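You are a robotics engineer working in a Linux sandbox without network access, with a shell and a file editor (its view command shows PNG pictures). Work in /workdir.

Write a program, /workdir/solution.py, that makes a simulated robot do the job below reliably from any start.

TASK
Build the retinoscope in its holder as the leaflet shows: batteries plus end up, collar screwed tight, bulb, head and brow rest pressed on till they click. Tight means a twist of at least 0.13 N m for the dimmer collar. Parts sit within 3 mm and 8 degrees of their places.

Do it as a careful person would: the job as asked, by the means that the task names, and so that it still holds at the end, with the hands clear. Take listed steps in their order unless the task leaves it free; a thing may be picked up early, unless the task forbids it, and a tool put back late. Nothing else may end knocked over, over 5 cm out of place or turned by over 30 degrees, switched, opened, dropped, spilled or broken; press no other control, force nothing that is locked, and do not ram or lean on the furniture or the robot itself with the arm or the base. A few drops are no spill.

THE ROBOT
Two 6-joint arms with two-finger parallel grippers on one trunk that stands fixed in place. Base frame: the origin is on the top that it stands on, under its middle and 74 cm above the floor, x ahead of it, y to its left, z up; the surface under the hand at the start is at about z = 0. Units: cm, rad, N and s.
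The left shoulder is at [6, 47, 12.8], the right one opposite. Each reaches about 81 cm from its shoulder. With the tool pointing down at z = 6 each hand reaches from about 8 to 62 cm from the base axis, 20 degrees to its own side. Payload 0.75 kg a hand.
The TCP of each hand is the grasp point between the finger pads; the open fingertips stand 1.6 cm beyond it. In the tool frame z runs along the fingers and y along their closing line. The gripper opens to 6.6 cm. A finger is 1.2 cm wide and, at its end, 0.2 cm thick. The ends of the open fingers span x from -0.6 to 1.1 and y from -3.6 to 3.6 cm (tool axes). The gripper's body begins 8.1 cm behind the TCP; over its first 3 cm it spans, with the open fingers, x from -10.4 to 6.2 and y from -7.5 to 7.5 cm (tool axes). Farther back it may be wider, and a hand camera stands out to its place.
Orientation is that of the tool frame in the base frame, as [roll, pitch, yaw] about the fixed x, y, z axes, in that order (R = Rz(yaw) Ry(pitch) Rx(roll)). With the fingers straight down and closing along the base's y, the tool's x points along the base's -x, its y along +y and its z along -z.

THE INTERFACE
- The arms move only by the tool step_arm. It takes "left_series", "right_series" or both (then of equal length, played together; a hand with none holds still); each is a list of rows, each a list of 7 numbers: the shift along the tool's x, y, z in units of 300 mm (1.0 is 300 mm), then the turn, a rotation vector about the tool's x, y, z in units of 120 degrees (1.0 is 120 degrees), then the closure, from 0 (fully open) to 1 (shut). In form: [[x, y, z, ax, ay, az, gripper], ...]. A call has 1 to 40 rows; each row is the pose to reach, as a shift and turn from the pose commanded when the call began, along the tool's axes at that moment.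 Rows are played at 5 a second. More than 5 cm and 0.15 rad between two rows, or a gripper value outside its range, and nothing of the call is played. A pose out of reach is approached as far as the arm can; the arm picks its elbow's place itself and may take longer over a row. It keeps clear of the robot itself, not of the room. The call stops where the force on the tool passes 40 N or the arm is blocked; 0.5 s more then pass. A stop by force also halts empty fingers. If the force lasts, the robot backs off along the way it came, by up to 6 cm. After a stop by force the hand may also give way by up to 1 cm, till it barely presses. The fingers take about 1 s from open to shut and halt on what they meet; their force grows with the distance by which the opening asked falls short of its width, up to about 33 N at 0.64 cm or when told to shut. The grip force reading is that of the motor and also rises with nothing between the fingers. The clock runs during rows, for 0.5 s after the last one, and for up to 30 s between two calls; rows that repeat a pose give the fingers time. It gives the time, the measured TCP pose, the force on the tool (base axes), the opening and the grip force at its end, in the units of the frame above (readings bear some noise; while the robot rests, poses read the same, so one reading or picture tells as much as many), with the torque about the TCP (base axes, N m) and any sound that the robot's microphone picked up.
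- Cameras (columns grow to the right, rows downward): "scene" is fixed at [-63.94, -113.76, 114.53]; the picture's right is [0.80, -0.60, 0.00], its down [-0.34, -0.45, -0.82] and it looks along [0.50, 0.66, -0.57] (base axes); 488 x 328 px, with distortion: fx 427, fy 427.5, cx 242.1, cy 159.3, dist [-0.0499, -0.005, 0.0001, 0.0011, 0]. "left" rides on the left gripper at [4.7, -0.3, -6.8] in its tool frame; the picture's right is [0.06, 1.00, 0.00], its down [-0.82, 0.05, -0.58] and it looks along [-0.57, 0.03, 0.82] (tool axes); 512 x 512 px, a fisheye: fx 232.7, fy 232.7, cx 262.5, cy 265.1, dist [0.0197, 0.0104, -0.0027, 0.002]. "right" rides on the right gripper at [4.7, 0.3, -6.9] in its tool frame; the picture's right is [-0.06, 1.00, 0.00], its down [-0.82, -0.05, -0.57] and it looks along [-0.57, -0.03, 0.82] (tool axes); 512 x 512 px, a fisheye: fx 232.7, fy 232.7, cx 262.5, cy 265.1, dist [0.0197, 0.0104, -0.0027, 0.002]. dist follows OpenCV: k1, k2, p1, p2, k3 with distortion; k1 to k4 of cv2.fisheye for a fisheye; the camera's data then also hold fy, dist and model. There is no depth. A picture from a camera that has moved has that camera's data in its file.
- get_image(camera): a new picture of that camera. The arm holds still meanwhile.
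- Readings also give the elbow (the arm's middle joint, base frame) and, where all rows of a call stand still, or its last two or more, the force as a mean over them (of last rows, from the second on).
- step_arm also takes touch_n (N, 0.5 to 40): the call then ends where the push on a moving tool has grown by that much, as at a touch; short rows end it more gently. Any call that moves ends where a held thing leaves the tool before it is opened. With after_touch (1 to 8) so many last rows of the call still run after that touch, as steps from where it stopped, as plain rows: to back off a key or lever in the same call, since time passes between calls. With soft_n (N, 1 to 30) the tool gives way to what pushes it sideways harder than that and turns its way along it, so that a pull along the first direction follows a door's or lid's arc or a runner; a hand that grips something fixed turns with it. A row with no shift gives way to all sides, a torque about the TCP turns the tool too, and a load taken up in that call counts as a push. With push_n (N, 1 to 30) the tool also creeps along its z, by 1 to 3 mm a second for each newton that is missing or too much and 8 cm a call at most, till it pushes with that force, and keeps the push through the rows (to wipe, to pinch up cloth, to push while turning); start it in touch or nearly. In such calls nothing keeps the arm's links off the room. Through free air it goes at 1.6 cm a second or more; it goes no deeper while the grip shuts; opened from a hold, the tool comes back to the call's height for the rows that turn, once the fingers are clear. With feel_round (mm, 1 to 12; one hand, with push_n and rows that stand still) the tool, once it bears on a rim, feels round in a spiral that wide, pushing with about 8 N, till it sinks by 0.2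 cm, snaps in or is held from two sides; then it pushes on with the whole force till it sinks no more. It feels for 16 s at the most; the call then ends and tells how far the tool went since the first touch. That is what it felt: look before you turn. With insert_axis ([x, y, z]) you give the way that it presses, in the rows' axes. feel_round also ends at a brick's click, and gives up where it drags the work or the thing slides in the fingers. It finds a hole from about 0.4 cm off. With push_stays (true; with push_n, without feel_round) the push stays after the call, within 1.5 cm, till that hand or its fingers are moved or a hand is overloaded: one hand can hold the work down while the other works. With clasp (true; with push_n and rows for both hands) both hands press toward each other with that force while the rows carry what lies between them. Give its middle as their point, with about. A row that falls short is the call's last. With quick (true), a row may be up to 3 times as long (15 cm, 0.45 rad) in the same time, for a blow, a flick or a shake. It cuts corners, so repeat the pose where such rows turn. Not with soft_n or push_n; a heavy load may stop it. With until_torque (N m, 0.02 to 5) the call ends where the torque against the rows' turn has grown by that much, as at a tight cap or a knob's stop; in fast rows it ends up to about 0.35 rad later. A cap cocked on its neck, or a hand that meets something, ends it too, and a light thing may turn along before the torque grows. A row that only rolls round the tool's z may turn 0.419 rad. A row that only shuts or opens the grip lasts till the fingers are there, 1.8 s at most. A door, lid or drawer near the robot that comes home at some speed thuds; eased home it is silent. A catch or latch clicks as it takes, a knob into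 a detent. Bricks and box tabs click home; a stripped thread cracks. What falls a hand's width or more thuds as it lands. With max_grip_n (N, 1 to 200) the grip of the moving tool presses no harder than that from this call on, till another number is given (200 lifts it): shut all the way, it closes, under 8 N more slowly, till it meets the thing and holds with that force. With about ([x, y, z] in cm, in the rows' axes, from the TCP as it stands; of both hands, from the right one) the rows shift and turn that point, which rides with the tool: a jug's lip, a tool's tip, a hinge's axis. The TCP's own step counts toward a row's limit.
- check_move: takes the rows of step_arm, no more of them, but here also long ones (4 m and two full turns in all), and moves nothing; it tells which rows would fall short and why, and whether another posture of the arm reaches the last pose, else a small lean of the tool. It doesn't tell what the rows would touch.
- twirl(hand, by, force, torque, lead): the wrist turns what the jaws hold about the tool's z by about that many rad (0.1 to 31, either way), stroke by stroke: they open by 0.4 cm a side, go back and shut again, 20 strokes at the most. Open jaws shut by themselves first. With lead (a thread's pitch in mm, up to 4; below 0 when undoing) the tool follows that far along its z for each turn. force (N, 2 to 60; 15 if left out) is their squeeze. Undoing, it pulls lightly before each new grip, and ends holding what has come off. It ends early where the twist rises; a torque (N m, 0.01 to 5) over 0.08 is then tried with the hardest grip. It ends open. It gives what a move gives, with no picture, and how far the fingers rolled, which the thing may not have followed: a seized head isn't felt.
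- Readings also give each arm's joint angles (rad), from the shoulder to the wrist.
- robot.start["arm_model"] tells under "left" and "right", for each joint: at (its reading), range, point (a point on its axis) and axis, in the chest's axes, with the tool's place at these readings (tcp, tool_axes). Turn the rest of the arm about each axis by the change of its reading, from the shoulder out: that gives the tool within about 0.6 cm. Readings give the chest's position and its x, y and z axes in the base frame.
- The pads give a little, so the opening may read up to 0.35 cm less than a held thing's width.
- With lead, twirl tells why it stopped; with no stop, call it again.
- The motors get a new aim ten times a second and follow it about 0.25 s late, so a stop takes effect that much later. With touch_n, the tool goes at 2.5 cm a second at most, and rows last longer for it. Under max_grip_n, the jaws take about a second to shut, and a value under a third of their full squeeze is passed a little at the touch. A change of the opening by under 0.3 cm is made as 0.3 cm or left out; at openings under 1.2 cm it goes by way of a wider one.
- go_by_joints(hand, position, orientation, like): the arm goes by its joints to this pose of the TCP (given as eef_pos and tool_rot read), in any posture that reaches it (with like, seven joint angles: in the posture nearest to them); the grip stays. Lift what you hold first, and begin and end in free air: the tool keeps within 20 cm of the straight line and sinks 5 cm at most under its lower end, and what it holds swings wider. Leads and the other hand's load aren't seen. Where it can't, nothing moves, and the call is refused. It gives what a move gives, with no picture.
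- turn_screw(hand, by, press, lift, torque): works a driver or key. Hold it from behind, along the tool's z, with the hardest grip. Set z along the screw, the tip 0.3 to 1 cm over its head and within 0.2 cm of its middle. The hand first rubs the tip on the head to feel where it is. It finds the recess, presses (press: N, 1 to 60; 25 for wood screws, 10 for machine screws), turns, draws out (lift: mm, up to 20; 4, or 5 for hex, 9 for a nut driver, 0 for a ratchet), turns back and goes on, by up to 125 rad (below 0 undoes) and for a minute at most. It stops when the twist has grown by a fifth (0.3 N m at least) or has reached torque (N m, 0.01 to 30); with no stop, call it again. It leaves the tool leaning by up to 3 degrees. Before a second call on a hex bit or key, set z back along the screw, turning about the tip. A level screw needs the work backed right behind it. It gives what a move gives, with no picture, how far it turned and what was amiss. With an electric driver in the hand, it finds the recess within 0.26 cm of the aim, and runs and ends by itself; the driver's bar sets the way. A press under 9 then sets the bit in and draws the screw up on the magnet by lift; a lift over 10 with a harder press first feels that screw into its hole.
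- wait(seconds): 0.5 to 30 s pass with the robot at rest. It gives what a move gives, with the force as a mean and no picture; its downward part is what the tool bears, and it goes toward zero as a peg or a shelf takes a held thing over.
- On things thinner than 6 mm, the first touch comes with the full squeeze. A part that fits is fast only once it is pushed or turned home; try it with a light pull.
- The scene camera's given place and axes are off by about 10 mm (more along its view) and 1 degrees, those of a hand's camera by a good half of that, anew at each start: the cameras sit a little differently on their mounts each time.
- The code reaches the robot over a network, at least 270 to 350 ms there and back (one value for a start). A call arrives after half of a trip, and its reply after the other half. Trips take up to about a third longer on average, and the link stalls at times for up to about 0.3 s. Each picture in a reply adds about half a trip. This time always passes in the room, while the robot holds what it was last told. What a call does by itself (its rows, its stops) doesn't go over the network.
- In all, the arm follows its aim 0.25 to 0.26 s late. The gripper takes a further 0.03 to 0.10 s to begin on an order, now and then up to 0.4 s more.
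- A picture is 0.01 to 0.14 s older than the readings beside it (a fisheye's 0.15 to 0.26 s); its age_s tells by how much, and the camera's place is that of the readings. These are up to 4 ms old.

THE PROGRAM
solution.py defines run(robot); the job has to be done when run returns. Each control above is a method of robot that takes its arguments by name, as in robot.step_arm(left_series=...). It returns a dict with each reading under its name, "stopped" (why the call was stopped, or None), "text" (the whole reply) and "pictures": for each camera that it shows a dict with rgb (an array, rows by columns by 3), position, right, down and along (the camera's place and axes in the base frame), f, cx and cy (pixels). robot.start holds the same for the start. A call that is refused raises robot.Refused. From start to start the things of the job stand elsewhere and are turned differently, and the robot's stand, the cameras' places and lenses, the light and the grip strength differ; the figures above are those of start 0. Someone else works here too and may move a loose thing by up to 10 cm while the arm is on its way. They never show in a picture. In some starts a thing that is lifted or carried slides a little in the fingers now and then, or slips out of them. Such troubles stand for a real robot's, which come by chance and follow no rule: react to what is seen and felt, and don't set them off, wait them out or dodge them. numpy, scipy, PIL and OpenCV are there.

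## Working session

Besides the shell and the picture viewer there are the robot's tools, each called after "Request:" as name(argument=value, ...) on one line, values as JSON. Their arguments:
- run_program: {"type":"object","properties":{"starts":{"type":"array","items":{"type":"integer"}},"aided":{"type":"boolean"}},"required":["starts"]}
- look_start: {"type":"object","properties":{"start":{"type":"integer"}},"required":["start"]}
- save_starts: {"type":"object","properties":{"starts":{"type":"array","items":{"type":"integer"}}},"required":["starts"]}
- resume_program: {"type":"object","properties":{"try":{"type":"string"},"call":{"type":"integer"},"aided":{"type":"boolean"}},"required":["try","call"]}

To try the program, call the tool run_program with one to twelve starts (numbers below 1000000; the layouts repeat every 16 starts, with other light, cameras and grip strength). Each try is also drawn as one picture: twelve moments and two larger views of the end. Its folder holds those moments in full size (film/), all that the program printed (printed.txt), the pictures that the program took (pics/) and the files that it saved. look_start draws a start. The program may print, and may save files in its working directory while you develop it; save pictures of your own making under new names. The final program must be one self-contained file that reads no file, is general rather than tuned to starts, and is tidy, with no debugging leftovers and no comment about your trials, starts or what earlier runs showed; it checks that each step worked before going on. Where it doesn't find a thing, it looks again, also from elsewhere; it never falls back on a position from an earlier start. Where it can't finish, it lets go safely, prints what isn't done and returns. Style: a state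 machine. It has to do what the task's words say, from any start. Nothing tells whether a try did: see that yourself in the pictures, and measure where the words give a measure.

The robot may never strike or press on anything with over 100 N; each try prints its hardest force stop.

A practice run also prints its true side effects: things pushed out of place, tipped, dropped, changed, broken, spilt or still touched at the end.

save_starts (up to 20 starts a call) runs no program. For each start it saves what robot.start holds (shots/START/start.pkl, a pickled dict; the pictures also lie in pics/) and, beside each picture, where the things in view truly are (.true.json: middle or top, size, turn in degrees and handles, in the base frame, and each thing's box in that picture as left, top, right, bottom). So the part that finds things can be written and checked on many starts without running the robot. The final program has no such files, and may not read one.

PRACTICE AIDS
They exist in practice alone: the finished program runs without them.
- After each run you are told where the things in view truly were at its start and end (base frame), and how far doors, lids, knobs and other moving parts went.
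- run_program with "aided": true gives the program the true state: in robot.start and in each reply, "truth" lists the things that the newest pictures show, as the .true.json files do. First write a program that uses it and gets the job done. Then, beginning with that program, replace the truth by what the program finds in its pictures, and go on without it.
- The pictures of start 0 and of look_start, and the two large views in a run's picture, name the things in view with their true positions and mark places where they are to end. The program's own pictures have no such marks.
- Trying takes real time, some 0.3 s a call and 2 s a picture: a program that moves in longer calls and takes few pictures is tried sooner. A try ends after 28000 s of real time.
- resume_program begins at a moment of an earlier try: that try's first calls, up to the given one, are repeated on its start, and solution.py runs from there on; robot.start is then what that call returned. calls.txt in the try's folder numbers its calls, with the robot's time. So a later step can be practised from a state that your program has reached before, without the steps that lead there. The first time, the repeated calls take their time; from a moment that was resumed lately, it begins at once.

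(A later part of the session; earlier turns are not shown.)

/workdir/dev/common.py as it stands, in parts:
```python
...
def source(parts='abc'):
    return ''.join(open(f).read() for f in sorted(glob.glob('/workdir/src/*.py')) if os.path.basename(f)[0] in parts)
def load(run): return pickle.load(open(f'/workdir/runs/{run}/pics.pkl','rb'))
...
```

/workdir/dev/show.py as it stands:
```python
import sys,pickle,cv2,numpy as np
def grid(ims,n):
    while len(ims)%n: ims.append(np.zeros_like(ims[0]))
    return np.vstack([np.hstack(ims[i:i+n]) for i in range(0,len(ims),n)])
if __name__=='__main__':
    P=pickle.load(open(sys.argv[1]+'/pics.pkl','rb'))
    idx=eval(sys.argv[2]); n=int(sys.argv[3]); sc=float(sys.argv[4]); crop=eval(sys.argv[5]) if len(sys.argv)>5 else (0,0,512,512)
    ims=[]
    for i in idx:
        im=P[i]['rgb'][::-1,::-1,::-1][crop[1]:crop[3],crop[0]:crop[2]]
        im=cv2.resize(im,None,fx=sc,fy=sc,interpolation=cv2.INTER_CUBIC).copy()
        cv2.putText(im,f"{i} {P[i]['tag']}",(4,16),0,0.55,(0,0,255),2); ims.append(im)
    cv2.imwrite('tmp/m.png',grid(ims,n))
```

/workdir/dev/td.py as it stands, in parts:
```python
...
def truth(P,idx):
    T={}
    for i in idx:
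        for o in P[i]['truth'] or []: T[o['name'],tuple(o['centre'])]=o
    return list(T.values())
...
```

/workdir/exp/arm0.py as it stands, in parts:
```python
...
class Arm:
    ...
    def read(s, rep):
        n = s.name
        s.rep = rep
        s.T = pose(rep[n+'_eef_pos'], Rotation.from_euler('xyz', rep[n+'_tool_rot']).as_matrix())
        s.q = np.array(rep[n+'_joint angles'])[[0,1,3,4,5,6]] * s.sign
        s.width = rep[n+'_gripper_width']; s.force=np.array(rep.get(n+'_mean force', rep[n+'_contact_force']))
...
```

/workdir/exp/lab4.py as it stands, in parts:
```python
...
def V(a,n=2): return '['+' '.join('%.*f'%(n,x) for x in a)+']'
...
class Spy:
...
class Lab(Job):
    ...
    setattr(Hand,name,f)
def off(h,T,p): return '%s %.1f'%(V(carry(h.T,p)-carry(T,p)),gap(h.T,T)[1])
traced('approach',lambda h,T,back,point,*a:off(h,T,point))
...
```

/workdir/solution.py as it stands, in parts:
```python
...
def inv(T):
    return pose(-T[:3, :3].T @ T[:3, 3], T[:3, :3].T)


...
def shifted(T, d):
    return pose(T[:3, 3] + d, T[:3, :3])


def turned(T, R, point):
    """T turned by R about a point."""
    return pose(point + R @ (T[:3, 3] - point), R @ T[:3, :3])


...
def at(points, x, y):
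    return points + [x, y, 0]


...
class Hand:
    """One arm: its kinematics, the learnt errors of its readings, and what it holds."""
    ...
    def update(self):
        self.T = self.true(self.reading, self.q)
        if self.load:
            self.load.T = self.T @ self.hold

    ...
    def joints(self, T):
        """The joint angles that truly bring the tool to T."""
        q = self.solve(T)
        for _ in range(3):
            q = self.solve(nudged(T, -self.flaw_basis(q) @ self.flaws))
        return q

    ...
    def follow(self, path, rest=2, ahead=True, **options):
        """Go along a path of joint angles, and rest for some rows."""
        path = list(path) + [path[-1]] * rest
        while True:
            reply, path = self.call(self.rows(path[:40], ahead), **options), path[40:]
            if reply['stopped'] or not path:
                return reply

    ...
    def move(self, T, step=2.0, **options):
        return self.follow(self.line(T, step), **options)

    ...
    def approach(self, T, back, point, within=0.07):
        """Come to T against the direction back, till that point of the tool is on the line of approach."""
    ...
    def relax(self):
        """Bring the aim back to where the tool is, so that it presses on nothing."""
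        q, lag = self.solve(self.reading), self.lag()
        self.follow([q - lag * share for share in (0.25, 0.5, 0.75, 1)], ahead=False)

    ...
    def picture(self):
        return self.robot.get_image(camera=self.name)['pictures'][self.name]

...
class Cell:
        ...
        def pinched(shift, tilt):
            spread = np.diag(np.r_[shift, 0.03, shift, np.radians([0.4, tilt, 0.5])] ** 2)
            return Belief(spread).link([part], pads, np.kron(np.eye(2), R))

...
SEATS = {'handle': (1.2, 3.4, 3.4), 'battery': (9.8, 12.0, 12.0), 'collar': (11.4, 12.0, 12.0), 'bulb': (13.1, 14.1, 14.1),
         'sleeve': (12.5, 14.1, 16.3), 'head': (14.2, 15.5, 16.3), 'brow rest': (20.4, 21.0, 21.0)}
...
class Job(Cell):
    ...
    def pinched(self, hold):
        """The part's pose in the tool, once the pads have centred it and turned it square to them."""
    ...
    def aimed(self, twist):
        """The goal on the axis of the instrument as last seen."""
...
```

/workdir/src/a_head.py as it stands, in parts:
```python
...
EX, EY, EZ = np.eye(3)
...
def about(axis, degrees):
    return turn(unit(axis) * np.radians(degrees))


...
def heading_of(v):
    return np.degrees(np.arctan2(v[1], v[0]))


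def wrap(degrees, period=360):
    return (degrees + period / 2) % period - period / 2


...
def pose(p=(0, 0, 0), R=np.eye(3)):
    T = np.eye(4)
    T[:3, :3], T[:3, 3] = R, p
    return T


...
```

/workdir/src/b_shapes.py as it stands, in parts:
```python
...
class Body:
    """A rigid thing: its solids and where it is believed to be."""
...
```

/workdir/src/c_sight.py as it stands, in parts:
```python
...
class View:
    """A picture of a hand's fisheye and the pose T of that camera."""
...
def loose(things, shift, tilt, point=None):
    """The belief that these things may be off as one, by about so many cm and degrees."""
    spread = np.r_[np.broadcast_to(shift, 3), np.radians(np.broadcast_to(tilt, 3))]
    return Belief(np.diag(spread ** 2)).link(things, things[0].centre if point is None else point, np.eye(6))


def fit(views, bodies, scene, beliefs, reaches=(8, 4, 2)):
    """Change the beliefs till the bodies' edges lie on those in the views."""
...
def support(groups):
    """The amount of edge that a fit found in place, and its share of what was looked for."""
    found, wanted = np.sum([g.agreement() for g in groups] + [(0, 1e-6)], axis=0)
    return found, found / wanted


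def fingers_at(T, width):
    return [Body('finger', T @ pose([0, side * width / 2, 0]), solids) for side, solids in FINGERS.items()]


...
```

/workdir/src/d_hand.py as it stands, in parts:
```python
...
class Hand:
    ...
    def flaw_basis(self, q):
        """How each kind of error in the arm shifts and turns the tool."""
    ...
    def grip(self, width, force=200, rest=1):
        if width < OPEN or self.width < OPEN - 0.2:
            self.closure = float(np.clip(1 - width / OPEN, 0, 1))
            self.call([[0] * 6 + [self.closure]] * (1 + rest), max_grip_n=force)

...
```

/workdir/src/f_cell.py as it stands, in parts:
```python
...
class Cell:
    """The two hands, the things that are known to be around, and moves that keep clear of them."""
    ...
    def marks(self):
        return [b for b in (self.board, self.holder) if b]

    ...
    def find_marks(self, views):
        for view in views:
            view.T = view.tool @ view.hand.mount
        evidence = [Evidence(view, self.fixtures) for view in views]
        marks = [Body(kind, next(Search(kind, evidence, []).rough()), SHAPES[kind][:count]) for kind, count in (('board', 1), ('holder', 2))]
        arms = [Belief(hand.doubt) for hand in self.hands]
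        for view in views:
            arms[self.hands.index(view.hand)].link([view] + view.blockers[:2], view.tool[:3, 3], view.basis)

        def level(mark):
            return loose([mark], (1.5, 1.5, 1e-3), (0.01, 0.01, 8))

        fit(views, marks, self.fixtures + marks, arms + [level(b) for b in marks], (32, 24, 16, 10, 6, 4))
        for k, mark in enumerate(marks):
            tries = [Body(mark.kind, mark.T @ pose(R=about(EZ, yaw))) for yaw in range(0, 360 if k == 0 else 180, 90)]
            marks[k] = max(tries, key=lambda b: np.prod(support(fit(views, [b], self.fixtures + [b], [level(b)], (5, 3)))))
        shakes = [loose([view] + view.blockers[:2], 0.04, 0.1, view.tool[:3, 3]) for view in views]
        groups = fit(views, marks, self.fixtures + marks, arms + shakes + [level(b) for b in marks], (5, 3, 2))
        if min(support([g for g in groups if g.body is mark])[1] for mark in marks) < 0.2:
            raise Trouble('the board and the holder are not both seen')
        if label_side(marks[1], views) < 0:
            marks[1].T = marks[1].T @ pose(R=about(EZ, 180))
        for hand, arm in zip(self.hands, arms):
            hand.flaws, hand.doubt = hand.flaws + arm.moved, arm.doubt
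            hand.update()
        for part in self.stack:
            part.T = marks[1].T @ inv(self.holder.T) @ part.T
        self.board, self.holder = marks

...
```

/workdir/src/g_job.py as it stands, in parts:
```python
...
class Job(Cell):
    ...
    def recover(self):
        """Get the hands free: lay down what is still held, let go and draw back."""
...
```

```bash
cd /workdir; sed 's/ *$//' runs/024_start6/printed.txt | cut -c1-170 | head -75; echo ------; sed 's/ *$//' runs/024_start2/printed.txt | cut -c1-170 | head -130
```

```text
== search handle t0 call 0
  marks [14.1 -14.8 1.4] y-89 [20.9 11.2 1.7] y-102 gauge [-0.52  0.05 -0.02]
  parts sleeve [14.0 -8.8 2.3] t0 0.54 | battery [11.2 -14.3 3.3] t0 0.47 | battery [14.1 -20.8 3.4] t3 0.47 | head [20.4 -20.7 4.2] t4 0.55 | collar [20.1 -14.7 2.3] t0 
== locate handle t48 call 24
  #8 r arm 0.11/0.1 marks [0.68 0.58] w6.60
  #9 r arm 0.18/0.2 marks [0.62 0.50] w6.60
  found 0.28 0.17 handle [30.0 -6.8 1.6] y95 t90 /y84 t90 err [0.38 -0.00 0.03]
== pick handle t71 call 28
  leg r -175/30->-42/-59 w3.2 c2.9 final
  #10 r arm 0.18/0.1 marks [0.52 0.50] w4.50
     mv 0.18/1.7 sup 43 0.41 handle [29.8 -6.6 1.6] y89 t90 /y84 t90 err [0.24 0.11 0.02]
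     approach [0.03 -0.05 -0.04] 0.2
     glide [0.06 0.06 0.22] 0.2 F[11 12 -3]
== carry handle t94 call 40
  #11 r arm 0.15/0.1 marks [0.74 0.45] w3.17
     mv 0.09/0.6 sup 60 0.46 handle [29.8 -6.7 5.7] y139 t90 /y92 t90 err [0.29 0.17 -0.02]
  #12 r arm 0.14/0.2 marks [0.00 0.42] w3.17
     mv 0.15/0.6 sup 52 0.40 handle [20.9 11.4 10.8] y137 t1 /y137 t1 err [0.06 -0.08 -0.15]
== insert handle t105 call 44
     approach [0.01 -0.07 0.24] 0.3
     glide [-0.03 -0.07 -0.03] 0.2 F[-7 -11 1]
      ~144 {'push_n': 6, 'feel_round': 4} the right went: [-0.18, -0.01, -0.16]
     nudge foot [20.70 11.57 0.96] F[2 1 8] w3.17
  #13 r arm 0.09/0.1 marks [0.33 0.25] w3.17
     mv 0.11/1.2 sup 40 0.36 handle [20.8 11.5 6.5] y132 t1 /y135 t2 err [-0.10 0.11 -0.12]
== check handle t153 call 61
  #14 r arm 0.06/0.2 marks [0.51 0.35] w6.55
  #15 r arm 0.14/0.1 marks [0.00 0.34] w6.55
  mounted 0.50 z1.03 aside 0.15 handle [20.8 11.3 6.4] y137 t1 /y137 t0 err [-0.05 0.04 -0.15]
== locate battery t168 call 66
  #16 r arm 0.24/0.1 marks [0.65 0.50] w6.55
  #17 r arm 0.11/0.1 marks [0.49 0.49] w6.55
  found 0.55 0.67 battery [11.2 -14.3 3.3] y5 t0 /y-177 t0 err [0.38 -0.13 0.03]
== pick battery t180 call 70
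  leg l -69/20->-162/20 w2.6 c0.4 final
  #18 l arm 0.14/0.5 marks [0.61 0.00] w3.90
     mv 0.06/0.6 sup 35 0.51 battery [11.2 -14.3 3.3] y6 t0 /y-177 t0 err [0.39 -0.19 0.03]
     approach [-0.06 0.03 0.05] 0.1
     glide [0.08 -0.02 -0.07] 0.2 F[-1 18 0]
== carry battery t209 call 83
  #19 l arm 0.08/0.2 marks [0.53 0.00] w2.44
     mv 0.08/0.2 sup 40 0.52 battery [11.2 -14.2 6.9] y6 t1 /y-177 t1 err [0.38 -0.19 0.05]
  #20 l arm 0.24/0.1 marks [0.53 0.40] w2.44
     mv 0.22/0.5 sup 40 0.52 battery [20.8 11.3 16.5] y-87 t1 /y89 t0 err [-0.13 0.09 -0.09]
     mv 0.05/0.5 sup 24 0.45 handle [20.9 11.3 6.4] y137 t1 /y137 t0 err [0.04 0.04 -0.15]
== insert battery t215 call 86
     approach [-0.01 0.00 0.37] 0.6
     glide [-0.11 -0.00 0.16] 0.2 F[1 -0 3]
      ~245 {'push_n': 6, 'feel_round': 4} the left went: [-0.26, 0.25, 0.02]
     nudge foot [20.66 11.43 9.49] F[-1 1 9] w2.44
  #21 l arm 0.05/0.2 marks [0.53 0.42] w2.44
     mv 0.15/2.0 sup 24 0.54 battery [20.6 11.4 11.9] y-87 t2 /y89 t0 err [-0.23 -0.02 -0.20]
     mv 0.13/1.3 sup 21 0.32 handle [20.8 11.4 6.4] y137 t1 /y137 t1 err [0.05 0.01 -0.15]
== check battery t253 call 98
  #22 l arm 0.14/0.2 marks [0.50 0.39] w6.60
  #23 l arm 0.06/0.3 marks [0.54 0.40] w6.60
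  mounted 0.15 z7.66 aside 0.15 battery [21.1 11.2 10.2] y-87 t1 /y91 t0 err [0.17 -0.12 5.98]
  battery light [19 14] False
== locate battery t265 call 103
  #24 r arm 0.17/0.1 marks [0.52 0.55] w6.55
  #25 r arm 0.05/0.2 marks [0.53 0.56] w6.55
  found 0.51 0.71 battery [14.2 -20.7 3.3] y117 t0 /y-50 t0 err [0.52 -0.06 0.04]
== pick battery t284 call 108
  leg r 27/19->77/20 w2.6 c0.5 final
  #26 r arm 0.06/0.1 marks [0.65 0.50] w3.85
     mv 0.01/0.2 sup 28 0.53 battery [14.2 -20.7 3.3] y117 t0 /y-50 t0 err [0.53 -0.05 0.04]
     approach [-0.01 0.10 -0.09] 0.4
     glide [-0.08 -0.14 0.04] 0.1 F[-1 0 3]
== carry battery t305 call 120
  #27 r arm 0.04/0.2 marks [0.64 0.54] w2.47
     mv 0.07/0.6 sup 37 0.51 battery [14.2 -20.8 7.5] y116 t1 /y-51 t2 err [0.55 -0.01 0.08]
  #28 r arm 0.07/0.1 marks [0.00 0.41] w2.47
     mv 0.07/0.7 sup 36 0.51 battery [20.7 11.5 16.1] y167 t1 /y0 t1 err [0.07 0.20 -0.14]
     mv 0.00/0.0 sup 23 0.45 handle [20.9 11.2 6.4] y137 t0 /y138 t0 err [0.00 -0.00 -0.14]
== insert battery t310 call 123
------
== search handle t0 call 0
  marks [13.5 -15.7 1.4] y-92 [20.4 8.8 1.7] y159 gauge [-0.36  0.38 -0.02]
  parts sleeve [13.9 -12.0 2.3] t0 0.56 | battery [7.6 -14.9 3.3] t0 0.50 | battery [13.2 -21.8 3.5] t2 0.41 | head [19.6 -24.2 2.2] t91 0.59 | collar [19.5 -15.9 2.3] t0
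== locate handle t50 call 24
  #8 r arm 0.09/0.1 marks [0.53 0.24] w6.60
  #9 r arm 0.10/0.3 marks [0.50 0.26] w6.60
  found 0.59 0.22 handle [19.7 -9.9 6.2] y-152 t0 /y-93 t0 err [0.30 -0.05 0.05]
== pick handle t72 call 28
  leg r -62/9->69/10 w3.2 c0.1 final
  #10 r arm 0.08/0.2 marks [0.47 0.26] w4.50
     mv 0.07/0.7 sup 53 0.58 handle [19.8 -9.9 6.2] y-152 t0 /y-93 t0 err [0.36 -0.03 0.06]
     approach [0.03 0.01 0.04] 0.2
     glide [-0.14 -0.02 0.09] 0.3 F[-0 1 4]
== carry handle t106 call 41
  #11 r arm 0.11/0.1 marks [0.50 0.00] w3.17
     mv 0.15/1.0 sup 47 0.37 handle [19.7 -9.9 10.2] y-152 t1 /y-93 t1 err [0.33 -0.04 0.07]
  #12 r arm 0.25/0.2 marks [0.00 0.18] w3.17
     mv 0.20/1.3 sup 49 0.37 handle [20.5 8.9 10.8] y-20 t3 /y39 t2 err [-0.04 0.04 0.14]
== insert handle t114 call 44
     approach [-0.02 0.06 0.50] 0.5
     glide [-0.09 0.06 0.53] 1.0 F[1 7 4]
      ~143 {'push_n': 6, 'feel_round': 4} the right went: [-0.16, -0.48, -0.33]
     nudge foot [20.34 8.75 3.10] F[1 -0 8] w3.17
  #13 r arm 0.12/0.0 marks [0.00 0.16] w3.17
     mv 0.41/6.8 sup 50 0.37 handle [20.2 8.5 8.9] y-20 t9 /y37 t9 err [0.01 0.02 0.21]
  #14 r arm 0.12/0.1 marks [0.00 0.17] w3.17
     mv 0.11/0.8 sup 48 0.36 handle [20.1 8.2 10.3] y-20 t9 /y37 t8 err [-0.01 0.04 0.31]
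     approach [0.07 0.04 -0.31] 0.2
     glide [0.06 -0.01 0.59] 0.5 F[5 20 6]
      ~192 {'push_n': 6, 'feel_round': 4} the right went: [-0.05, -0.24, -0.34]
     nudge foot [20.48 8.73 3.17] F[-1 -1 8] w3.12
  #15 r arm 0.10/0.1 marks [0.00 0.19] w3.12
     mv 0.38/5.6 sup 40 0.31 handle [20.3 8.4 8.9] y-17 t7 /y34 t9 err [-0.01 0.04 0.33]
  #16 r arm 0.12/0.1 marks [0.00 0.19] w3.12
     mv 0.12/0.1 sup 38 0.29 handle [20.7 8.3 10.6] y-17 t7 /y34 t9 err [-0.06 0.06 0.34]
      ~203  right hand out of reach, approached as far as the arm can: row 3 (row 3: the arm is stretched; short by 0.3 cm and 0.0 rad)
     approach [-0.03 -0.06 0.04] 0.0
     glide [-0.02 0.07 0.60] 0.6 F[3 11 11]
      ~226 {'push_n': 6, 'feel_round': 4} right hand out of reach, approached as far as the arm can: row 3 (row 3: the arm is stretched; short by 0.0 cm and 0.0 rad) | th
     nudge foot [20.39 8.72 3.35] F[-0 -1 8] w3.07
  #17 r arm 0.17/0.1 marks [0.00 0.18] w3.07
     mv 0.28/1.4 sup 25 0.19 handle [20.3 8.8 8.9] y-12 t2 /y32 t4 err [0.00 0.15 0.26]
  #18 r arm 0.10/0.1 marks [0.00 0.20] w3.07
     mv 0.06/0.3 sup 36 0.28 handle [20.4 8.7 10.9] y-12 t2 /y32 t5 err [0.07 0.17 0.23]
      ~238  right hand out of reach, approached as far as the arm can: row 5 (row 5: the arm is stretched; short by 0.3 cm and 0.0 rad)
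      ~246  right hand out of reach, approached as far as the arm can: row 1 (row 1: the arm is stretched; short by 0.3 cm and 0.0 rad)
      ~256  right hand out of reach, approached as far as the arm can: row 2 (row 2: the arm is stretched; short by 0.3 cm and 0.0 rad)
     approach [-0.04 -0.06 -0.99] 0.4
     glide [-0.05 -0.10 0.90] 0.4 F[-2 -7 -0]
      ~279 {'push_n': 6, 'feel_round': 4} right hand out of reach, approached as far as the arm can: row 3 (row 3: the arm is stretched; short by 0.0 cm and 0.0 rad) | th
     nudge foot [20.51 8.96 1.31] F[1 3 7] w3.07
  #19 r arm 0.08/0.2 marks [0.00 0.17] w3.07
     mv 0.22/1.3 sup 31 0.27 handle [20.5 9.0 6.8] y-28 t3 /y16 t1 err [0.02 0.18 0.24]
== check handle t287 call 109
  #20 r arm 0.05/0.2 marks [0.50 0.16] w6.58
  #21 r arm 0.05/0.2 marks [0.59 0.14] w6.58
  mounted 0.47 z1.32 aside 0.11 handle [20.4 8.8 6.7] y-26 t1 /y16 t0 err [-0.01 0.04 0.14]
== locate battery t301 call 114
  #22 r arm 0.13/0.2 marks [0.65 0.28] w6.58
  #23 r arm 0.09/0.2 marks [0.50 0.23] w6.58
  found 0.59 0.59 battery [7.7 -14.9 3.3] y62 t0 /y25 t0 err [0.32 -0.19 0.04]
== pick battery t313 call 118
  leg l -87/20->9/20 w2.6 c0.5 final
  #24 l arm 0.25/0.2 marks [0.57 0.00] w3.90
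     mv 0.05/0.4 sup 32 0.50 battery [7.6 -15.0 3.3] y62 t0 /y25 t0 err [0.29 -0.23 0.04]
     approach [-0.04 -0.04 0.06] 0.1
     glide [-0.05 0.11 -0.06] 0.5 F[-0 17 0]
== carry battery t352 call 136
  #25 l arm 0.06/0.1 marks [0.52 0.00] w2.44
     mv 0.09/0.1 sup 35 0.51 battery [7.7 -14.9 6.9] y62 t1 /y25 t0 err [0.33 -0.32 -0.02]
  #26 l arm 0.11/0.0 marks [0.52 0.18] w2.44
     mv 0.12/0.0 sup 36 0.53 battery [20.5 8.9 16.6] y160 t0 /y123 t0 err [0.17 0.04 0.04]
     mv 0.00/0.0 sup 23 0.38 handle [20.4 8.8 6.7] y-26 t0 /y16 t0 err [-0.00 0.00 0.14]
== insert battery t358 call 139
     approach [-0.04 -0.03 -0.11] 0.2
     glide [-0.01 0.01 0.14] 0.2 F[0 -2 4]
      ~388 {'push_n': 6, 'feel_round': 4} the left went: [-0.04, 0.05, -0.03]
     nudge foot [20.61 8.66 9.51] F[-1 1 10] w2.47
  #27 l arm 0.04/0.2 marks [0.51 0.16] w2.47
     mv 0.06/0.5 sup 18 0.45 battery [20.6 8.7 12.0] y159 t1 /y123 t1 err [0.20 -0.00 0.02]
     mv 0.04/0.4 sup 20 0.29 handle [20.4 8.7 6.7] y-26 t0 /y15 t1 err [-0.03 -0.03 0.14]
== check battery t395 call 151
  #28 l arm 0.03/0.2 marks [0.55 0.18] w6.55
  #29 l arm 0.07/0.3 marks [0.49 0.15] w6.55
  mounted 0.21 z7.66 aside 0.05 battery [20.5 8.8 10.2] y159 t1 /y150 t0 err [0.06 0.07 5.99]
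!! SETBACK battery: not in its place
== pick battery t407 call 156
!! SETBACK battery: no way to take it
== recover battery t407 call 156
== check battery t431 call 158
  #30 l arm 0.07/0.2 marks [0.49 0.15] w6.55
  #31 l arm 0.02/0.1 marks [0.56 0.18] w6.55
  mounted 0.21 z7.67 aside 0.02 battery [20.5 8.8 10.2] y159 t1 /y150 t0 err [0.04 0.04 5.99]
!! SETBACK battery: not in its place
== pick battery t441 call 162
!! SETBACK battery: no way to take it
== recover battery t441 call 162
== check battery t465 call 164
  #32 l arm 0.01/0.1 marks [0.56 0.17] w6.55
  #33 l arm 0.10/0.2 marks [0.49 0.15] w6.55
  mounted 0.21 z7.65 aside 0.02 battery [20.5 8.9 10.1] y159 t2 /y150 t0 err [0.02 0.09 5.97]
!! SETBACK battery: not in its place
== pick battery t475 call 168
!! SETBACK battery: no way to take it
== recover battery t475 call 168
== check battery t497 call 170
  #34 l arm 0.10/0.2 marks [0.49 0.16] w6.55
  #35 l arm 0.02/0.2 marks [0.56 0.18] w6.55
  mounted 0.19 z7.70 aside 0.04 battery [20.4 8.8 10.2] y159 t1 /y150 t0 err [-0.00 0.07 6.02]
  battery light [12 16] False
== locate battery t507 call 174
  #36 r arm 0.05/0.2 marks [0.58 0.35] w6.58
  #37 r arm 0.11/0.1 marks [0.54 0.36] w6.58
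  found 0.52 0.70 battery [13.3 -21.7 3.3] y-5 t0 /y-53 t0 err [0.38 -0.14 0.04]
== pick battery t525 call 179
  leg r -20/19->54/20 w2.6 c0.5 final
  #38 r arm 0.09/0.0 marks [0.55 0.00] w3.87
     mv 0.02/0.1 sup 27 0.51 battery [13.3 -21.7 3.3] y-5 t0 /y-53 t0 err [0.39 -0.16 0.04]
     approach [0.01 -0.02 -0.01] 0.5
     glide [-0.01 -0.01 0.03] 0.3 F[-1 -1 3]
== carry battery t546 call 191
  #39 r arm 0.06/0.1 marks [0.57 0.00] w2.44
     mv 0.06/0.2 sup 40 0.56 battery [13.3 -21.6 7.5] y-5 t0 /y-53 t0 err [0.47 -0.20 0.07]
  #40 r arm 0.11/0.1 marks [0.00 0.19] w2.44
     mv 0.10/0.4 sup 35 0.50 battery [20.5 9.0 16.1] y69 t0 /y23 t1 err [0.07 0.02 0.21]
     mv 0.02/0.2 sup 20 0.34 handle [20.4 8.8 6.7] y-26 t0 /y16 t0 err [-0.00 -0.12 0.14]
== insert battery t552 call 194
     approach [-0.04 -0.02 -0.55] 0.5
     glide [0.07 0.06 0.02] 0.4 F[2 10 2]
      ~588 {'push_n': 6, 'feel_round': 4} the right went: [-0.01, -0.29, 0.0]
```

```bash
cd /workdir; cat dev/view.py dev/zoom.py; python3 - <<'E'
import pickle
P=pickle.load(open('runs/024_start3/pics.pkl','rb'))
print([o for o in P[12]['truth'] if 'handle' in o['name']])
E
```

```text
"""view.py RUN idx [half] [size] [ncols] [before]: pictures with the believed scene drawn in"""
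from common import *
exec(source('abc'))
P=load(sys.argv[1]); idx=eval(sys.argv[2]); a=sys.argv[3:]+['']*5; half=int(a[0] or 150); size=int(a[1] or 400); n=int(a[2] or 4); ims=[]
for i in idx:
    p=P[i]; v=View(p); T,scene=p['before'] if a[3]=='b' else (p['T'],p['scene']); v.T=T; c=eval(a[4] or '(258,215)')
    im=overlay(v,[],c,half,size)
    if a[3]!='n': wire(im,v,[Body(k,T) for k,T in scene if k not in('mast','leaflet','board') and v.faces(Body(k,T))],c,half,size)
    cv2.putText(im,f"{i} {p['tag']}",(4,14),0,0.5,(0,0,255),1,cv2.LINE_AA); ims.append(im)
cv2.imwrite('tmp/m.png',grid(ims,min(n,len(ims))))
"""zoom.py RUN 'idx' 'point or kind' halfcm size ncols: upright crops round a world point"""
from common import *
exec(source('abc'))
P=load(sys.argv[1]); ims=[]; half=float(sys.argv[4]); size=int(sys.argv[5])
for i in eval(sys.argv[2]):
    p=P[i]; v=View(p); v.T=p['T']; a=sys.argv[3]
    c=np.array(eval(a),float) if a[0] in '[(' else [Body(k,T).centre for k,T in p['scene'] if k==a][0]
    z=c-v.centre; d=np.linalg.norm(z); z/=d; x=unit(np.cross(z,EZ)); y=np.cross(z,x)
    g=np.linspace(-half,half,size); X=c+g[None,:,None]*x+g[:,None,None]*y
    im=v.sample(p['rgb'],v.project(X))[:,:,::-1]; im=(255*(im/255.)**0.75).astype(np.uint8).copy()
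    cv2.putText(im,f"{i} h{heading_of(z):.0f} d{d:.0f}",(4,14),0,0.45,(0,0,255),1,cv2.LINE_AA); ims.append(im)
cv2.imwrite('tmp/m.png',grid(ims,min(int(sys.argv[6]),len(ims))))
[{'name': 'handle holder', 'centre': [15.2, 1.3, 1.7], 'size': [12.0, 11.0, 3.4], 'yaw': -160.0, 'tilt': 0, 'foot_top_z': [0.0, 3.4]}, {'name': 'retinoscope handle', 'centre': [15.5, 1.5, 11.1], 'size': [3.2, 3.7, 10.8], 'yaw': 139.0, 'tilt': 1, 'foot_top_z': [5.6, 16.5]}]
```

```bash
cd /workdir; export OMP_NUM_THREADS=1 OPENBLAS_NUM_THREADS=1; cd dev; cat common.py | head -50; cd ..; python3 dev/view.py 024_start3 "[12,13,14]" 60 480 3 n "(255,185)"; cp tmp/m.png tmp/a.png; python3 dev/view.py 024_start3 "[12,13,14]" 60 480 3 a "(255,185)"; python3 -c "
import cv2,numpy as np
cv2.imwrite('tmp/m.png',np.vstack([cv2.imread('tmp/a.png'),cv2.imread('tmp/m.png')]))"
```

```text
import glob,pickle,sys,time,os
sys.path.insert(0,'/workdir/dev')
from show import grid
def source(parts='abc'):
    return ''.join(open(f).read() for f in sorted(glob.glob('/workdir/src/*.py')) if os.path.basename(f)[0] in parts)
def load(run): return pickle.load(open(f'/workdir/runs/{run}/pics.pkl','rb'))
def tru(p,name,k=0): return [o for o in p['truth'] if name in o['name']][k]
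def overlay(view,groups,centre=None,half=256,size=512,rgb=None,found=False):
    import numpy as np,cv2
    c=np.array([255.5,255.5]) if centre is None else np.array(centre); s=size/(2*half)
    M=np.array([[-s,0,s*c[0]+size/2],[0,-s,s*c[1]+size/2]])
    im=cv2.warpAffine(np.clip(view.rgb,0,255).astype(np.uint8)[:,:,::-1].copy(),M,(size,size),flags=cv2.INTER_CUBIC)
    for g in groups:
        if g.view is view:
            X=g.points@g.body.T[:3,:3].T+g.body.T[:3,3]
            for i,p in enumerate(view.project(X)):
                q=M@np.r_[p,1]; t=1 if g.trust is None else g.trust[i]
                cv2.circle(im,(int(q[0]*16),int(q[1]*16)),20,(0,255,0) if t>0.3 else (0,0,255),-1,cv2.LINE_AA,4)
    return im
def wire(im,view,bodies,centre=None,half=256,size=512,col=(0,255,255)):
    import numpy as np,cv2
    c=np.array([255.5,255.5]) if centre is None else np.array(centre); s=size/(2*half)
    M=np.array([[-s,0,s*c[0]+size/2],[0,-s,s*c[1]+size/2]])
    for b in bodies:
        eye=(view.T[:3,3]-b.T[:3,3])@b.T[:3,:3]
        for so in b.solids:
            for p in view.project(so.points[so.outline(eye)]@b.T[:3,:3].T+b.T[:3,3]):
                q=M@np.r_[p,1]; cv2.circle(im,(int(q[0]*16),int(q[1]*16)),12,col,-1,cv2.LINE_AA,4)
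    return im
```

View /workdir/tmp/m.png

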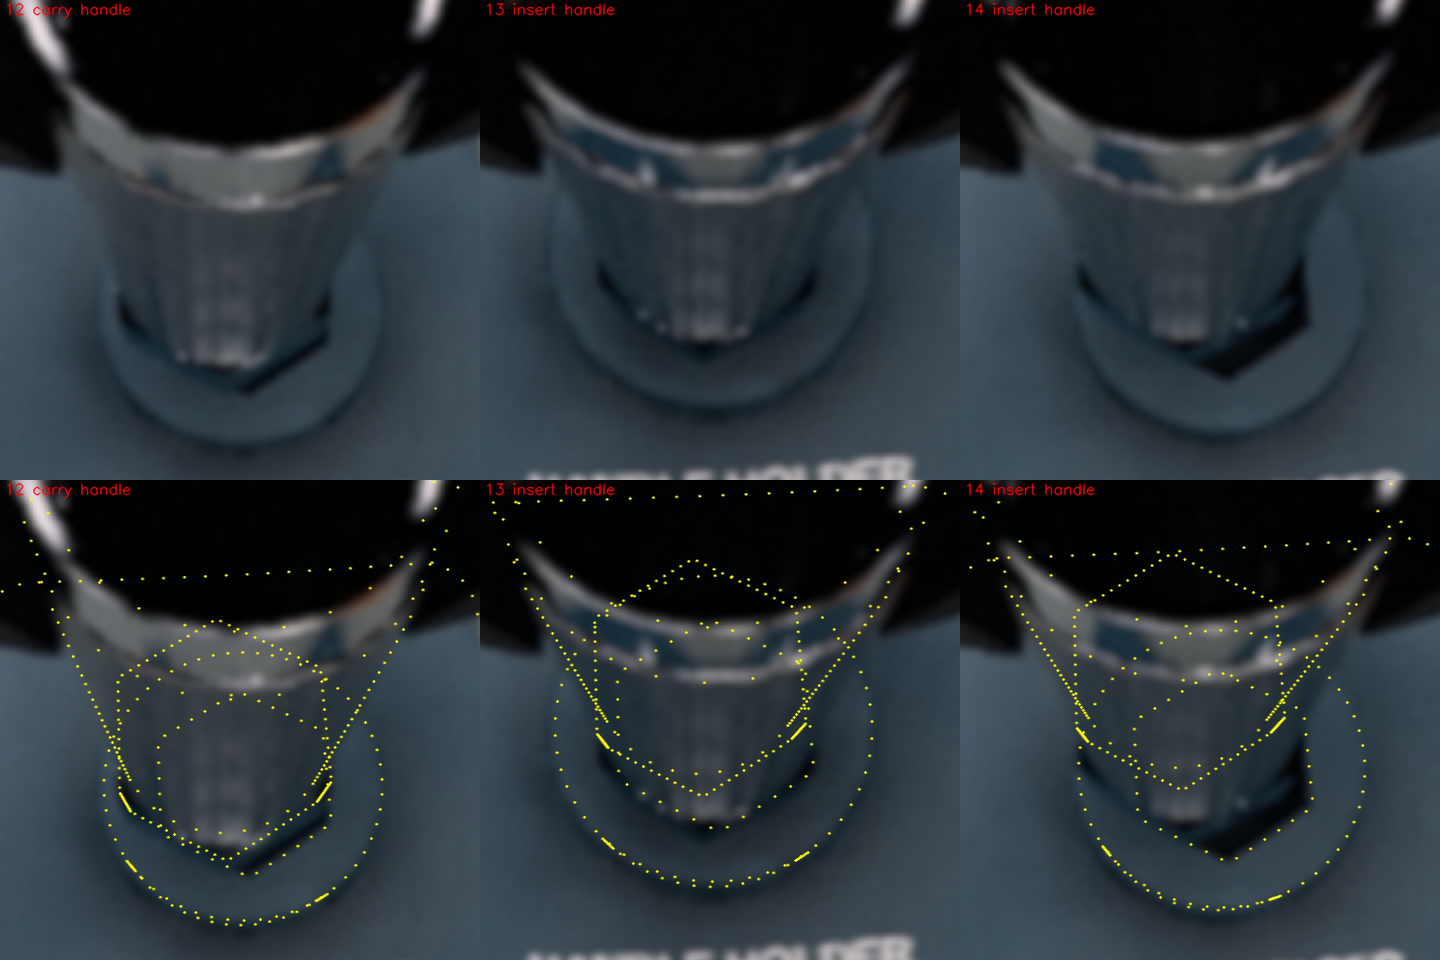

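```bash
cd /workdir; cat dev/td.py; cat dev/par.sh
```

```text
"""td.py s|i [kind] N..: offline detector test on recorded survey (s) / inspection (i) views"""
from common import *
exec(source('abcdef'))
np.set_printoptions(linewidth=200,suppress=True,precision=2)
NAMES={'handle':'pe handle','battery':'battery','sleeve':'sleeve','collar':'collar','bulb':'bulb','head':'head','brow rest':'brow'}
def views(P,idx):
    V=[]
    for i in idx:
        p=P[i]; v=View(p); v.T=p['T']; v.tool=p['T']@inv(p['mount']); v.blockers=fingers_at(v.tool,p['width']); V.append(v)
    return V
def truth(P,idx):
    T={}
    for i in idx:
        for o in P[i]['truth'] or []: T[o['name'],tuple(o['centre'])]=o
    return list(T.values())
def gauge(P):
    T=truth(P,range(8)); B=[Body(*b) for b in P[7]['scene'] if b[0] in('board','holder')]
    O=[[o for o in T if n in o['name']][0] for n in('board','holder')]
    a=np.array([b.centre for b in B]); b=np.array([o['centre'] for o in O]); yaw=wrap(heading_of(b[1]-b[0])-heading_of(a[1]-a[0]))
    return turned(pose((b[0]-a[0])*[1,1,0]),about(EZ,yaw),b[0])
def check(b,T,G,fine=True):
    O=[o for o in T if NAMES[b.kind] in o['name']]
    if not O: return ' %s?'%b.kind
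    c=carry(G,b.centre); o=min(O,key=lambda o:np.linalg.norm(c-o['centre'])); d=np.linalg.norm(c-o['centre']); t=angle(b.axis,EZ)
    dt=min(abs(t-o['tilt']),abs(180-t-o['tilt'])) if b.kind=='sleeve' else abs(t-o['tilt']); dy=wrap(heading_of((G@b.T)[:3,0])-o['yaw'],360/FOLDS.get(b.kind,1e9))
    bad=d>0.3 or dt>4 or abs(dy)>4 and abs(b.T[2,0])<0.5 and (b.kind!='handle' or t<20) or b.share<0.28 if fine else d>1.0 or b.share<0.25
    return ' %s d%.1f t%d/%d dy%d (%.2f %.2f) |'%(b.kind,d,t,o['tilt'],dy,b.share,b.fill) if bad else ''
def runs(args): return [g[5:] for a in args for g in (sorted(glob.glob('runs/02[123]_start'+a)) if a.isdigit() else ['runs/'+a])]
if __name__=='__main__':
  kinds=[a for a in sys.argv[2:] if a in NAMES]
  for run in runs([a for a in sys.argv[2:] if a not in NAMES]):
    P=load(run); G=gauge(P); t=time.time(); out=''; LAY=[]
    if sys.argv[1]=='s':
        c=Cell.__new__(Cell); B=[Body(*b) for b in P[7]['scene']]; c.fixtures=B[:2]; c.board,c.holder=B[2:4]; c.stack=[]
        c.find_parts(views(P,range(8)),['battery']+list(CONSPICUOUS)); out=''.join(check(b,truth(P,range(8)),G,False) for b in c.loose)+' n=%d'%len(c.loose)
    else:
        for i in range(9,len(P),2):
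            if 'target' not in P[i]: continue
            B=[Body(*b) for b in P[i]['scene']]; b=B.pop(P[i]['target'])
            if kinds and b.kind not in kinds: continue
            V=views(P,[i-1,i]); b=Search(b.kind,[Evidence(v,B) for v in V],B).best(b.centre)
            if b.kind=='brow rest': find_tab(b,V,B)
            LAY.append(b); out+=check(b,truth(P,[i-1,i]),G)
    print(run[4:],'%.0fs'%(time.time()-t),out,flush=True)
#!/bin/bash
# par.sh script args..: run on both halves of the starts
export OMP_NUM_THREADS=1 OPENBLAS_NUM_THREADS=1
(timeout 560 python3 "$@" 16 17 2 3 4 5 6 7 > tmp/p1.txt 2>&1 & timeout 560 python3 "$@" 8 9 10 11 12 13 14 15 > tmp/p2.txt 2>&1; wait); cat tmp/p1.txt tmp/p2.txt
```

```bash
cd /workdir; export OMP_NUM_THREADS=1 OPENBLAS_NUM_THREADS=1
python3 - <<'E'
import re
s=open('src/f_cell.py').read()
s=s.replace("[level(b)], (5, 3)))))","[level(b)], (12, 8, 5, 3)))))")
open('src/f_cell.py','w').write(s)
E
cat > dev/tk.py <<'E'
"""tk.py N..: find_marks on recorded surveys"""
from common import *
exec(source('abcdef'))
class R: pass
for a in sys.argv[1:]:
  for g in sorted(glob.glob('runs/0[2-9]?_start'+a)):
    if int(g[5:8])<21 or not os.path.exists(g+'/pics.pkl'): continue
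    P=load(g[5:])[:8]; r=R(); r.start=pickle.load(open('shots/%d/start.pkl'%(int(a)%16),'rb')); c=Cell(r); V=[]; t=time.time()
    for p in P:
        h=c.hands[p['hand']=='right']; h.mount=p['mount']; v=View(p); v.hand,v.tool,v.basis=h,p['tool'],h.flaw_basis(p['q']); v.blockers=fingers_at(v.tool,p['width']); V.append(v)
    T={o['name']:o for p in P for o in p['truth']}
    try:
        c.find_marks(V); G=fit(V,c.marks,c.scene,[loose([c.board],0.01,0.01),loose([c.holder],0.01,0.01)],(2,))
        print(g[5:],'%.0fs'%(time.time()-t),*['%s dy%.1f %.2f'%(np.round(b.centre-T[n]['centre'],2),wrap(heading_of(b.T[:3,0])-T[n]['yaw']),support([x for x in G if x.body is b])[1]) for b,n in zip(c.marks,('retinoscope board','handle holder'))],flush=True)
    except Trouble as e: print(g,e)
E
bash dev/par.sh dev/tk.py
```

```text
021_start16 3s [ 0.31  0.23 -0.  ] dy0.3 0.53 [ 0.21  0.25 -0.02] dy0.3 0.41
021_start17 3s [-0.15 -0.1  -0.  ] dy-0.1 0.51 [-0.21 -0.11 -0.02] dy-0.4 0.53
022_start2 3s [-0.15  0.22 -0.  ] dy1.2 0.46 [-0.55  0.37 -0.02] dy1.3 0.49
024_start2 3s [0.05 0.23 0.  ] dy1.0 0.46 [-0.35  0.37 -0.02] dy85.1 0.23
022_start3 3s [ 0.06 -0.45 -0.  ] dy-0.2 0.43 [ 0.19 -0.48 -0.02] dy-0.4 0.45
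024_start3 3s [ 0.08 -0.43 -0.  ] dy-0.2 0.43 [ 0.2  -0.47 -0.02] dy-0.3 0.45
022_start4 3s [ 0.2   0.14 -0.  ] dy0.5 0.44 [-0.01  0.22 -0.02] dy0.5 0.45
022_start5 3s [ 0.76  0.2  -0.  ] dy0.7 0.44 [ 0.58  0.24 -0.02] dy1.0 0.44
022_start6 3s [-0.15 -0.04 -0.  ] dy1.0 0.50 [-0.54  0.1  -0.02] dy0.5 0.53
024_start6 3s [-0.12 -0.09 -0.  ] dy1.0 0.50 [-0.52  0.05 -0.02] dy0.5 0.52
022_start7 3s [ 0.36 -0.36 -0.  ] dy0.1 0.50 [ 0.39 -0.34 -0.02] dy0.2 0.42
022_start8 3s [-0.36 -0.11 -0.  ] dy0.8 0.55 [-0.67  0.01 -0.02] dy1.0 0.44
023_start9 3s [-0.4  -0.16 -0.  ] dy-0.1 0.49 [-0.26 -0.15 -0.02] dy-0.7 0.49
023_start10 3s [-0.48  0.16  0.  ] dy0.3 0.42 [-0.89  0.05 -0.03] dy90.6 0.23
024_start10 3s [-0.68 -0.07 -0.  ] dy0.5 0.42 [-0.83  0.   -0.02] dy0.4 0.40
023_start11 3s [-0.24  0.08 -0.  ] dy0.5 0.50 [-0.17  0.02 -0.02] dy0.2 0.48
023_start12 3s [ 0.45 -0.23 -0.  ] dy0.7 0.47 [ 0.17 -0.2  -0.02] dy1.0 0.44
023_start13 3s [ 0.07  0.42 -0.  ] dy0.6 0.50 [-0.08  0.5  -0.02] dy0.6 0.49
023_start14 3s [-0.26  0.17 -0.  ] dy-0.2 0.48 [-0.23  0.2  -0.02] dy0.2 0.47
023_start15 3s [-0.08 -0.06 -0.  ] dy1.2 0.46 [-0.39  0.06 -0.02] dy0.2 0.50
```

```bash
cd /workdir; export OMP_NUM_THREADS=1 OPENBLAS_NUM_THREADS=1
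python3 - <<'E'
s=open('src/f_cell.py').read()
old=s[s.index("        fit(views, marks, self.fixtures + marks, arms + [level(b) for b in marks], (32"):s.index("        shakes = ")]
new='''        def together(reaches):
            return support(fit(views, marks, self.fixtures + marks, arms + [level(b) for b in marks], reaches))[0]

        together((32, 24, 16, 10, 6, 4))
        boards = [Body('board', marks[0].T @ pose(R=about(EZ, yaw))) for yaw in range(0, 360, 90)]
        marks[0] = max(boards, key=lambda b: np.prod(support(fit(views, [b], self.fixtures + [b], [level(b)], (5, 3)))))
        holders = []
        for yaw in (0, 90):
            marks[1] = Body('holder', marks[1].T @ pose(R=about(EZ, yaw)))
            holders.append((together((16, 10, 6, 4, 3)), marks[1]))
        marks[1] = max(holders, key=lambda h: h[0])[1]
        together((16, 10, 6, 4))
'''
s=s.replace(old,new)
open('src/f_cell.py','w').write(s)
E
bash dev/par.sh dev/tk.py
```

```text
021_start16 3s [ 0.31  0.23 -0.  ] dy0.3 0.53 [ 0.21  0.25 -0.02] dy0.3 0.41
021_start17 3s [-0.15 -0.1  -0.  ] dy-0.1 0.51 [-0.21 -0.11 -0.02] dy-0.3 0.53
022_start2 3s [-0.15  0.22 -0.  ] dy1.2 0.46 [-0.55  0.38 -0.02] dy1.3 0.49
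024_start2 3s [-0.16  0.18 -0.  ] dy1.3 0.46 [-0.58  0.34 -0.02] dy1.3 0.49
022_start3 3s [ 0.07 -0.45 -0.  ] dy-0.2 0.43 [ 0.19 -0.49 -0.02] dy-0.4 0.45
024_start3 3s [ 0.08 -0.43 -0.  ] dy-0.2 0.43 [ 0.2  -0.47 -0.02] dy-0.3 0.45
022_start4 3s [ 0.2   0.14 -0.  ] dy0.5 0.44 [-0.01  0.23 -0.02] dy0.5 0.45
022_start5 3s [ 0.76  0.2  -0.  ] dy0.7 0.44 [ 0.58  0.24 -0.02] dy1.1 0.44
022_start6 3s [-0.15 -0.03 -0.  ] dy1.0 0.50 [-0.54  0.11 -0.02] dy0.5 0.53
024_start6 3s [-0.15 -0.08 -0.  ] dy1.0 0.50 [-0.54  0.06 -0.02] dy0.5 0.52
022_start7 3s [ 0.36 -0.36 -0.  ] dy0.0 0.50 [ 0.4  -0.34 -0.02] dy0.1 0.42
022_start8 3s [-0.36 -0.11 -0.  ] dy0.8 0.55 [-0.67  0.   -0.02] dy1.0 0.44
023_start9 3s [-0.4  -0.16 -0.  ] dy-0.1 0.49 [-0.26 -0.15 -0.02] dy-0.7 0.49
023_start10 3s [-0.66 -0.08 -0.  ] dy0.5 0.43 [-0.79 -0.03 -0.02] dy0.4 0.41
024_start10 3s [-0.68 -0.07 -0.  ] dy0.5 0.42 [-0.82 -0.01 -0.02] dy0.4 0.40
023_start11 3s [-0.25  0.08 -0.  ] dy0.5 0.50 [-0.17  0.01 -0.02] dy0.2 0.48
023_start12 3s [ 0.46 -0.23 -0.  ] dy0.7 0.47 [ 0.17 -0.2  -0.02] dy1.0 0.44
023_start13 3s [ 0.06  0.43 -0.  ] dy0.6 0.50 [-0.08  0.52 -0.02] dy0.7 0.49
023_start14 4s [-0.28  0.17 -0.  ] dy-0.2 0.48 [-0.25  0.2  -0.02] dy0.2 0.47
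023_start15 4s [-0.05 -0.08 -0.  ] dy1.1 0.46 [-0.34  0.04 -0.02] dy0.2 0.50
```

```bash
cd /workdir; cat > exp/e18.py <<'E'

def wiggle(h,T,foot,amp,rad,k0,n,**opt):
    path=[]
    for k in range(1,n+1):
        a=2*np.pi*k/8; b=2*np.pi*(k+k0)/27
        r=rad*min(1,(k+k0)/40)*np.array([np.cos(b),np.sin(b),0])
        path.append(h.joints(shifted(turned(T,about(EZ,amp*np.sin(a)),foot),r)))
    return h.follow(path,rest=1,ahead=False,**opt)
def trial(s,dx,dy,dyaw,mode):
    h,part=s.hand,s.part; home,rim,free=SEATS['handle']
    goal=shifted(s.aimed(dyaw),[dx,dy,0]); at=lambda z:shifted(goal,(z-home)*EZ)@inv(h.hold)
    Hand.approach(h,at(rim+0.45),EZ,h.hold[:3,3])
    off=part.T[:3,3]-s.holder.T[:3,3]
    h.move(at(rim-0.8),0.15,ahead=False)
    out='trial %s d(%.2f %.2f %d) at %s tap z%.2f F%s'%(mode,dx,dy,dyaw,V(off),part.T[2,3],V(h.force,0))
    if part.T[2,3]>rim-0.55 and mode:
        for k in range(4):
            T=shifted(h.T,(s.holder.T[:3,3]+[dx,dy,0]-part.T[:3,3])*[1,1,0]*0); foot=part.T[:3,3]
            if k==0: T0=h.T
            T=shifted(T0,(h.T[2,3]-T0[2,3])*EZ)
            if mode=='a': wiggle(h,T,foot,9,0.3,16*k,16)
            if mode=='b': wiggle(h,T,foot,9,0.3,16*k,16,push_n=2,insert_axis=(-h.T[2,:3]).tolist())
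            if mode=='c': wiggle(h,T,foot,9,0.0,16*k,16,push_n=2,insert_axis=(-h.T[2,:3]).tolist())
            out+=' | %s F%.0f'%(V(part.T[:3,3]-s.holder.T[:3,3]*[1,1,0]),h.force[2])
            if part.T[2,3]<rim-0.7: break
    ok=part.T[2,3]<rim-0.55
    h.move(shifted(h.T,-0.5*EZ),0.2,ahead=False) if ok else None
    ok=part.T[2,3]<rim-0.8
    h.picture(); o=[o for o in s.robot.last if 'pe handle' in o['name']][0]; H=s.robot.truth['handle holder'][0]
    print(out,'IN' if o['centre'][2]<8.2 else 'out','ok' if ok else '-','true',V(np.array(o['centre'])-np.array(H['centre'])*[1,1,0],1),'dy%d t%d'%(wrap(o['yaw']-H['yaw'],60),o['tilt']),'belief dy%d'%wrap(heading_of(part.T[:3,0])-heading_of(s.holder.T[:3,0]),60))
    ok=o['centre'][2]<8.2
    if ok:
        g=s.aimed(0); h.move(shifted(h.T,(home+0.1-part.T[2,3])*EZ),0.4,ahead=False); h.relax(); h.grip(4.2,rest=3)
        h.load=None; h.move(g@s.leg.grasp,0.5); h.grip(0,rest=5); h.load=part; h.hold=s.pinched(inv(h.T)@g); h.update()
        h.move(shifted(h.T,3.5*EZ),0.3)
    else:
        h.relax(); h.move(shifted(h.T,1.5*EZ),0.5)
        part.T=turned(part.T,about(EZ,wrap(o['yaw']-H['yaw']-heading_of(part.T[:3,0])+heading_of(s.holder.T[:3,0]),60)),part.centre); h.hold=inv(h.T)@part.T
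    return ok
def run(robot):
    s=Lab(Spy(robot))
    try:
        st=s.search
        while st.__func__ is not Lab.insert: st=st()
        Hand.approach=base_approach; Hand.glide=base_glide
        rng=np.random.default_rng(5); k=0
        for r,dyaw,mode in [(0,0,'b'),(0,0,'a'),(0.06,0,'c'),(0.12,0,'a'),(0.12,0,'b'),(0.12,0,'c'),(0.0,6,'c'),(0.12,-6,'b'),(0.12,6,'a'),(0.25,0,'b'),(0.25,0,'a'),(0.25,0,'c'),(0.06,0,'b'),(0.25,5,'b')]:
            k+=2.4
            if not trial(s,r*np.cos(k),r*np.sin(k),dyaw,mode):
                for n in range(4):
                    if trial(s,0,0,0,'b'): break
                else: break
        print('END t%.0f'%s.robot.clock)
    except Exception as e: print('CRASH',traceback.format_exc()[-1500:])
    finally:
        pickle.dump(s.robot.pics,open('pics.pkl','wb')); print(' '*3000)
E
sed -i "s/^def off(h,T,p)/base_approach,base_glide=Hand.approach,Hand.glide\ndef off(h,T,p)/" exp/lab4.py
cat src/*.py exp/lab4.py exp/e18.py > solution.py; python3 -c "import solution"
```

```text
(no output)
```

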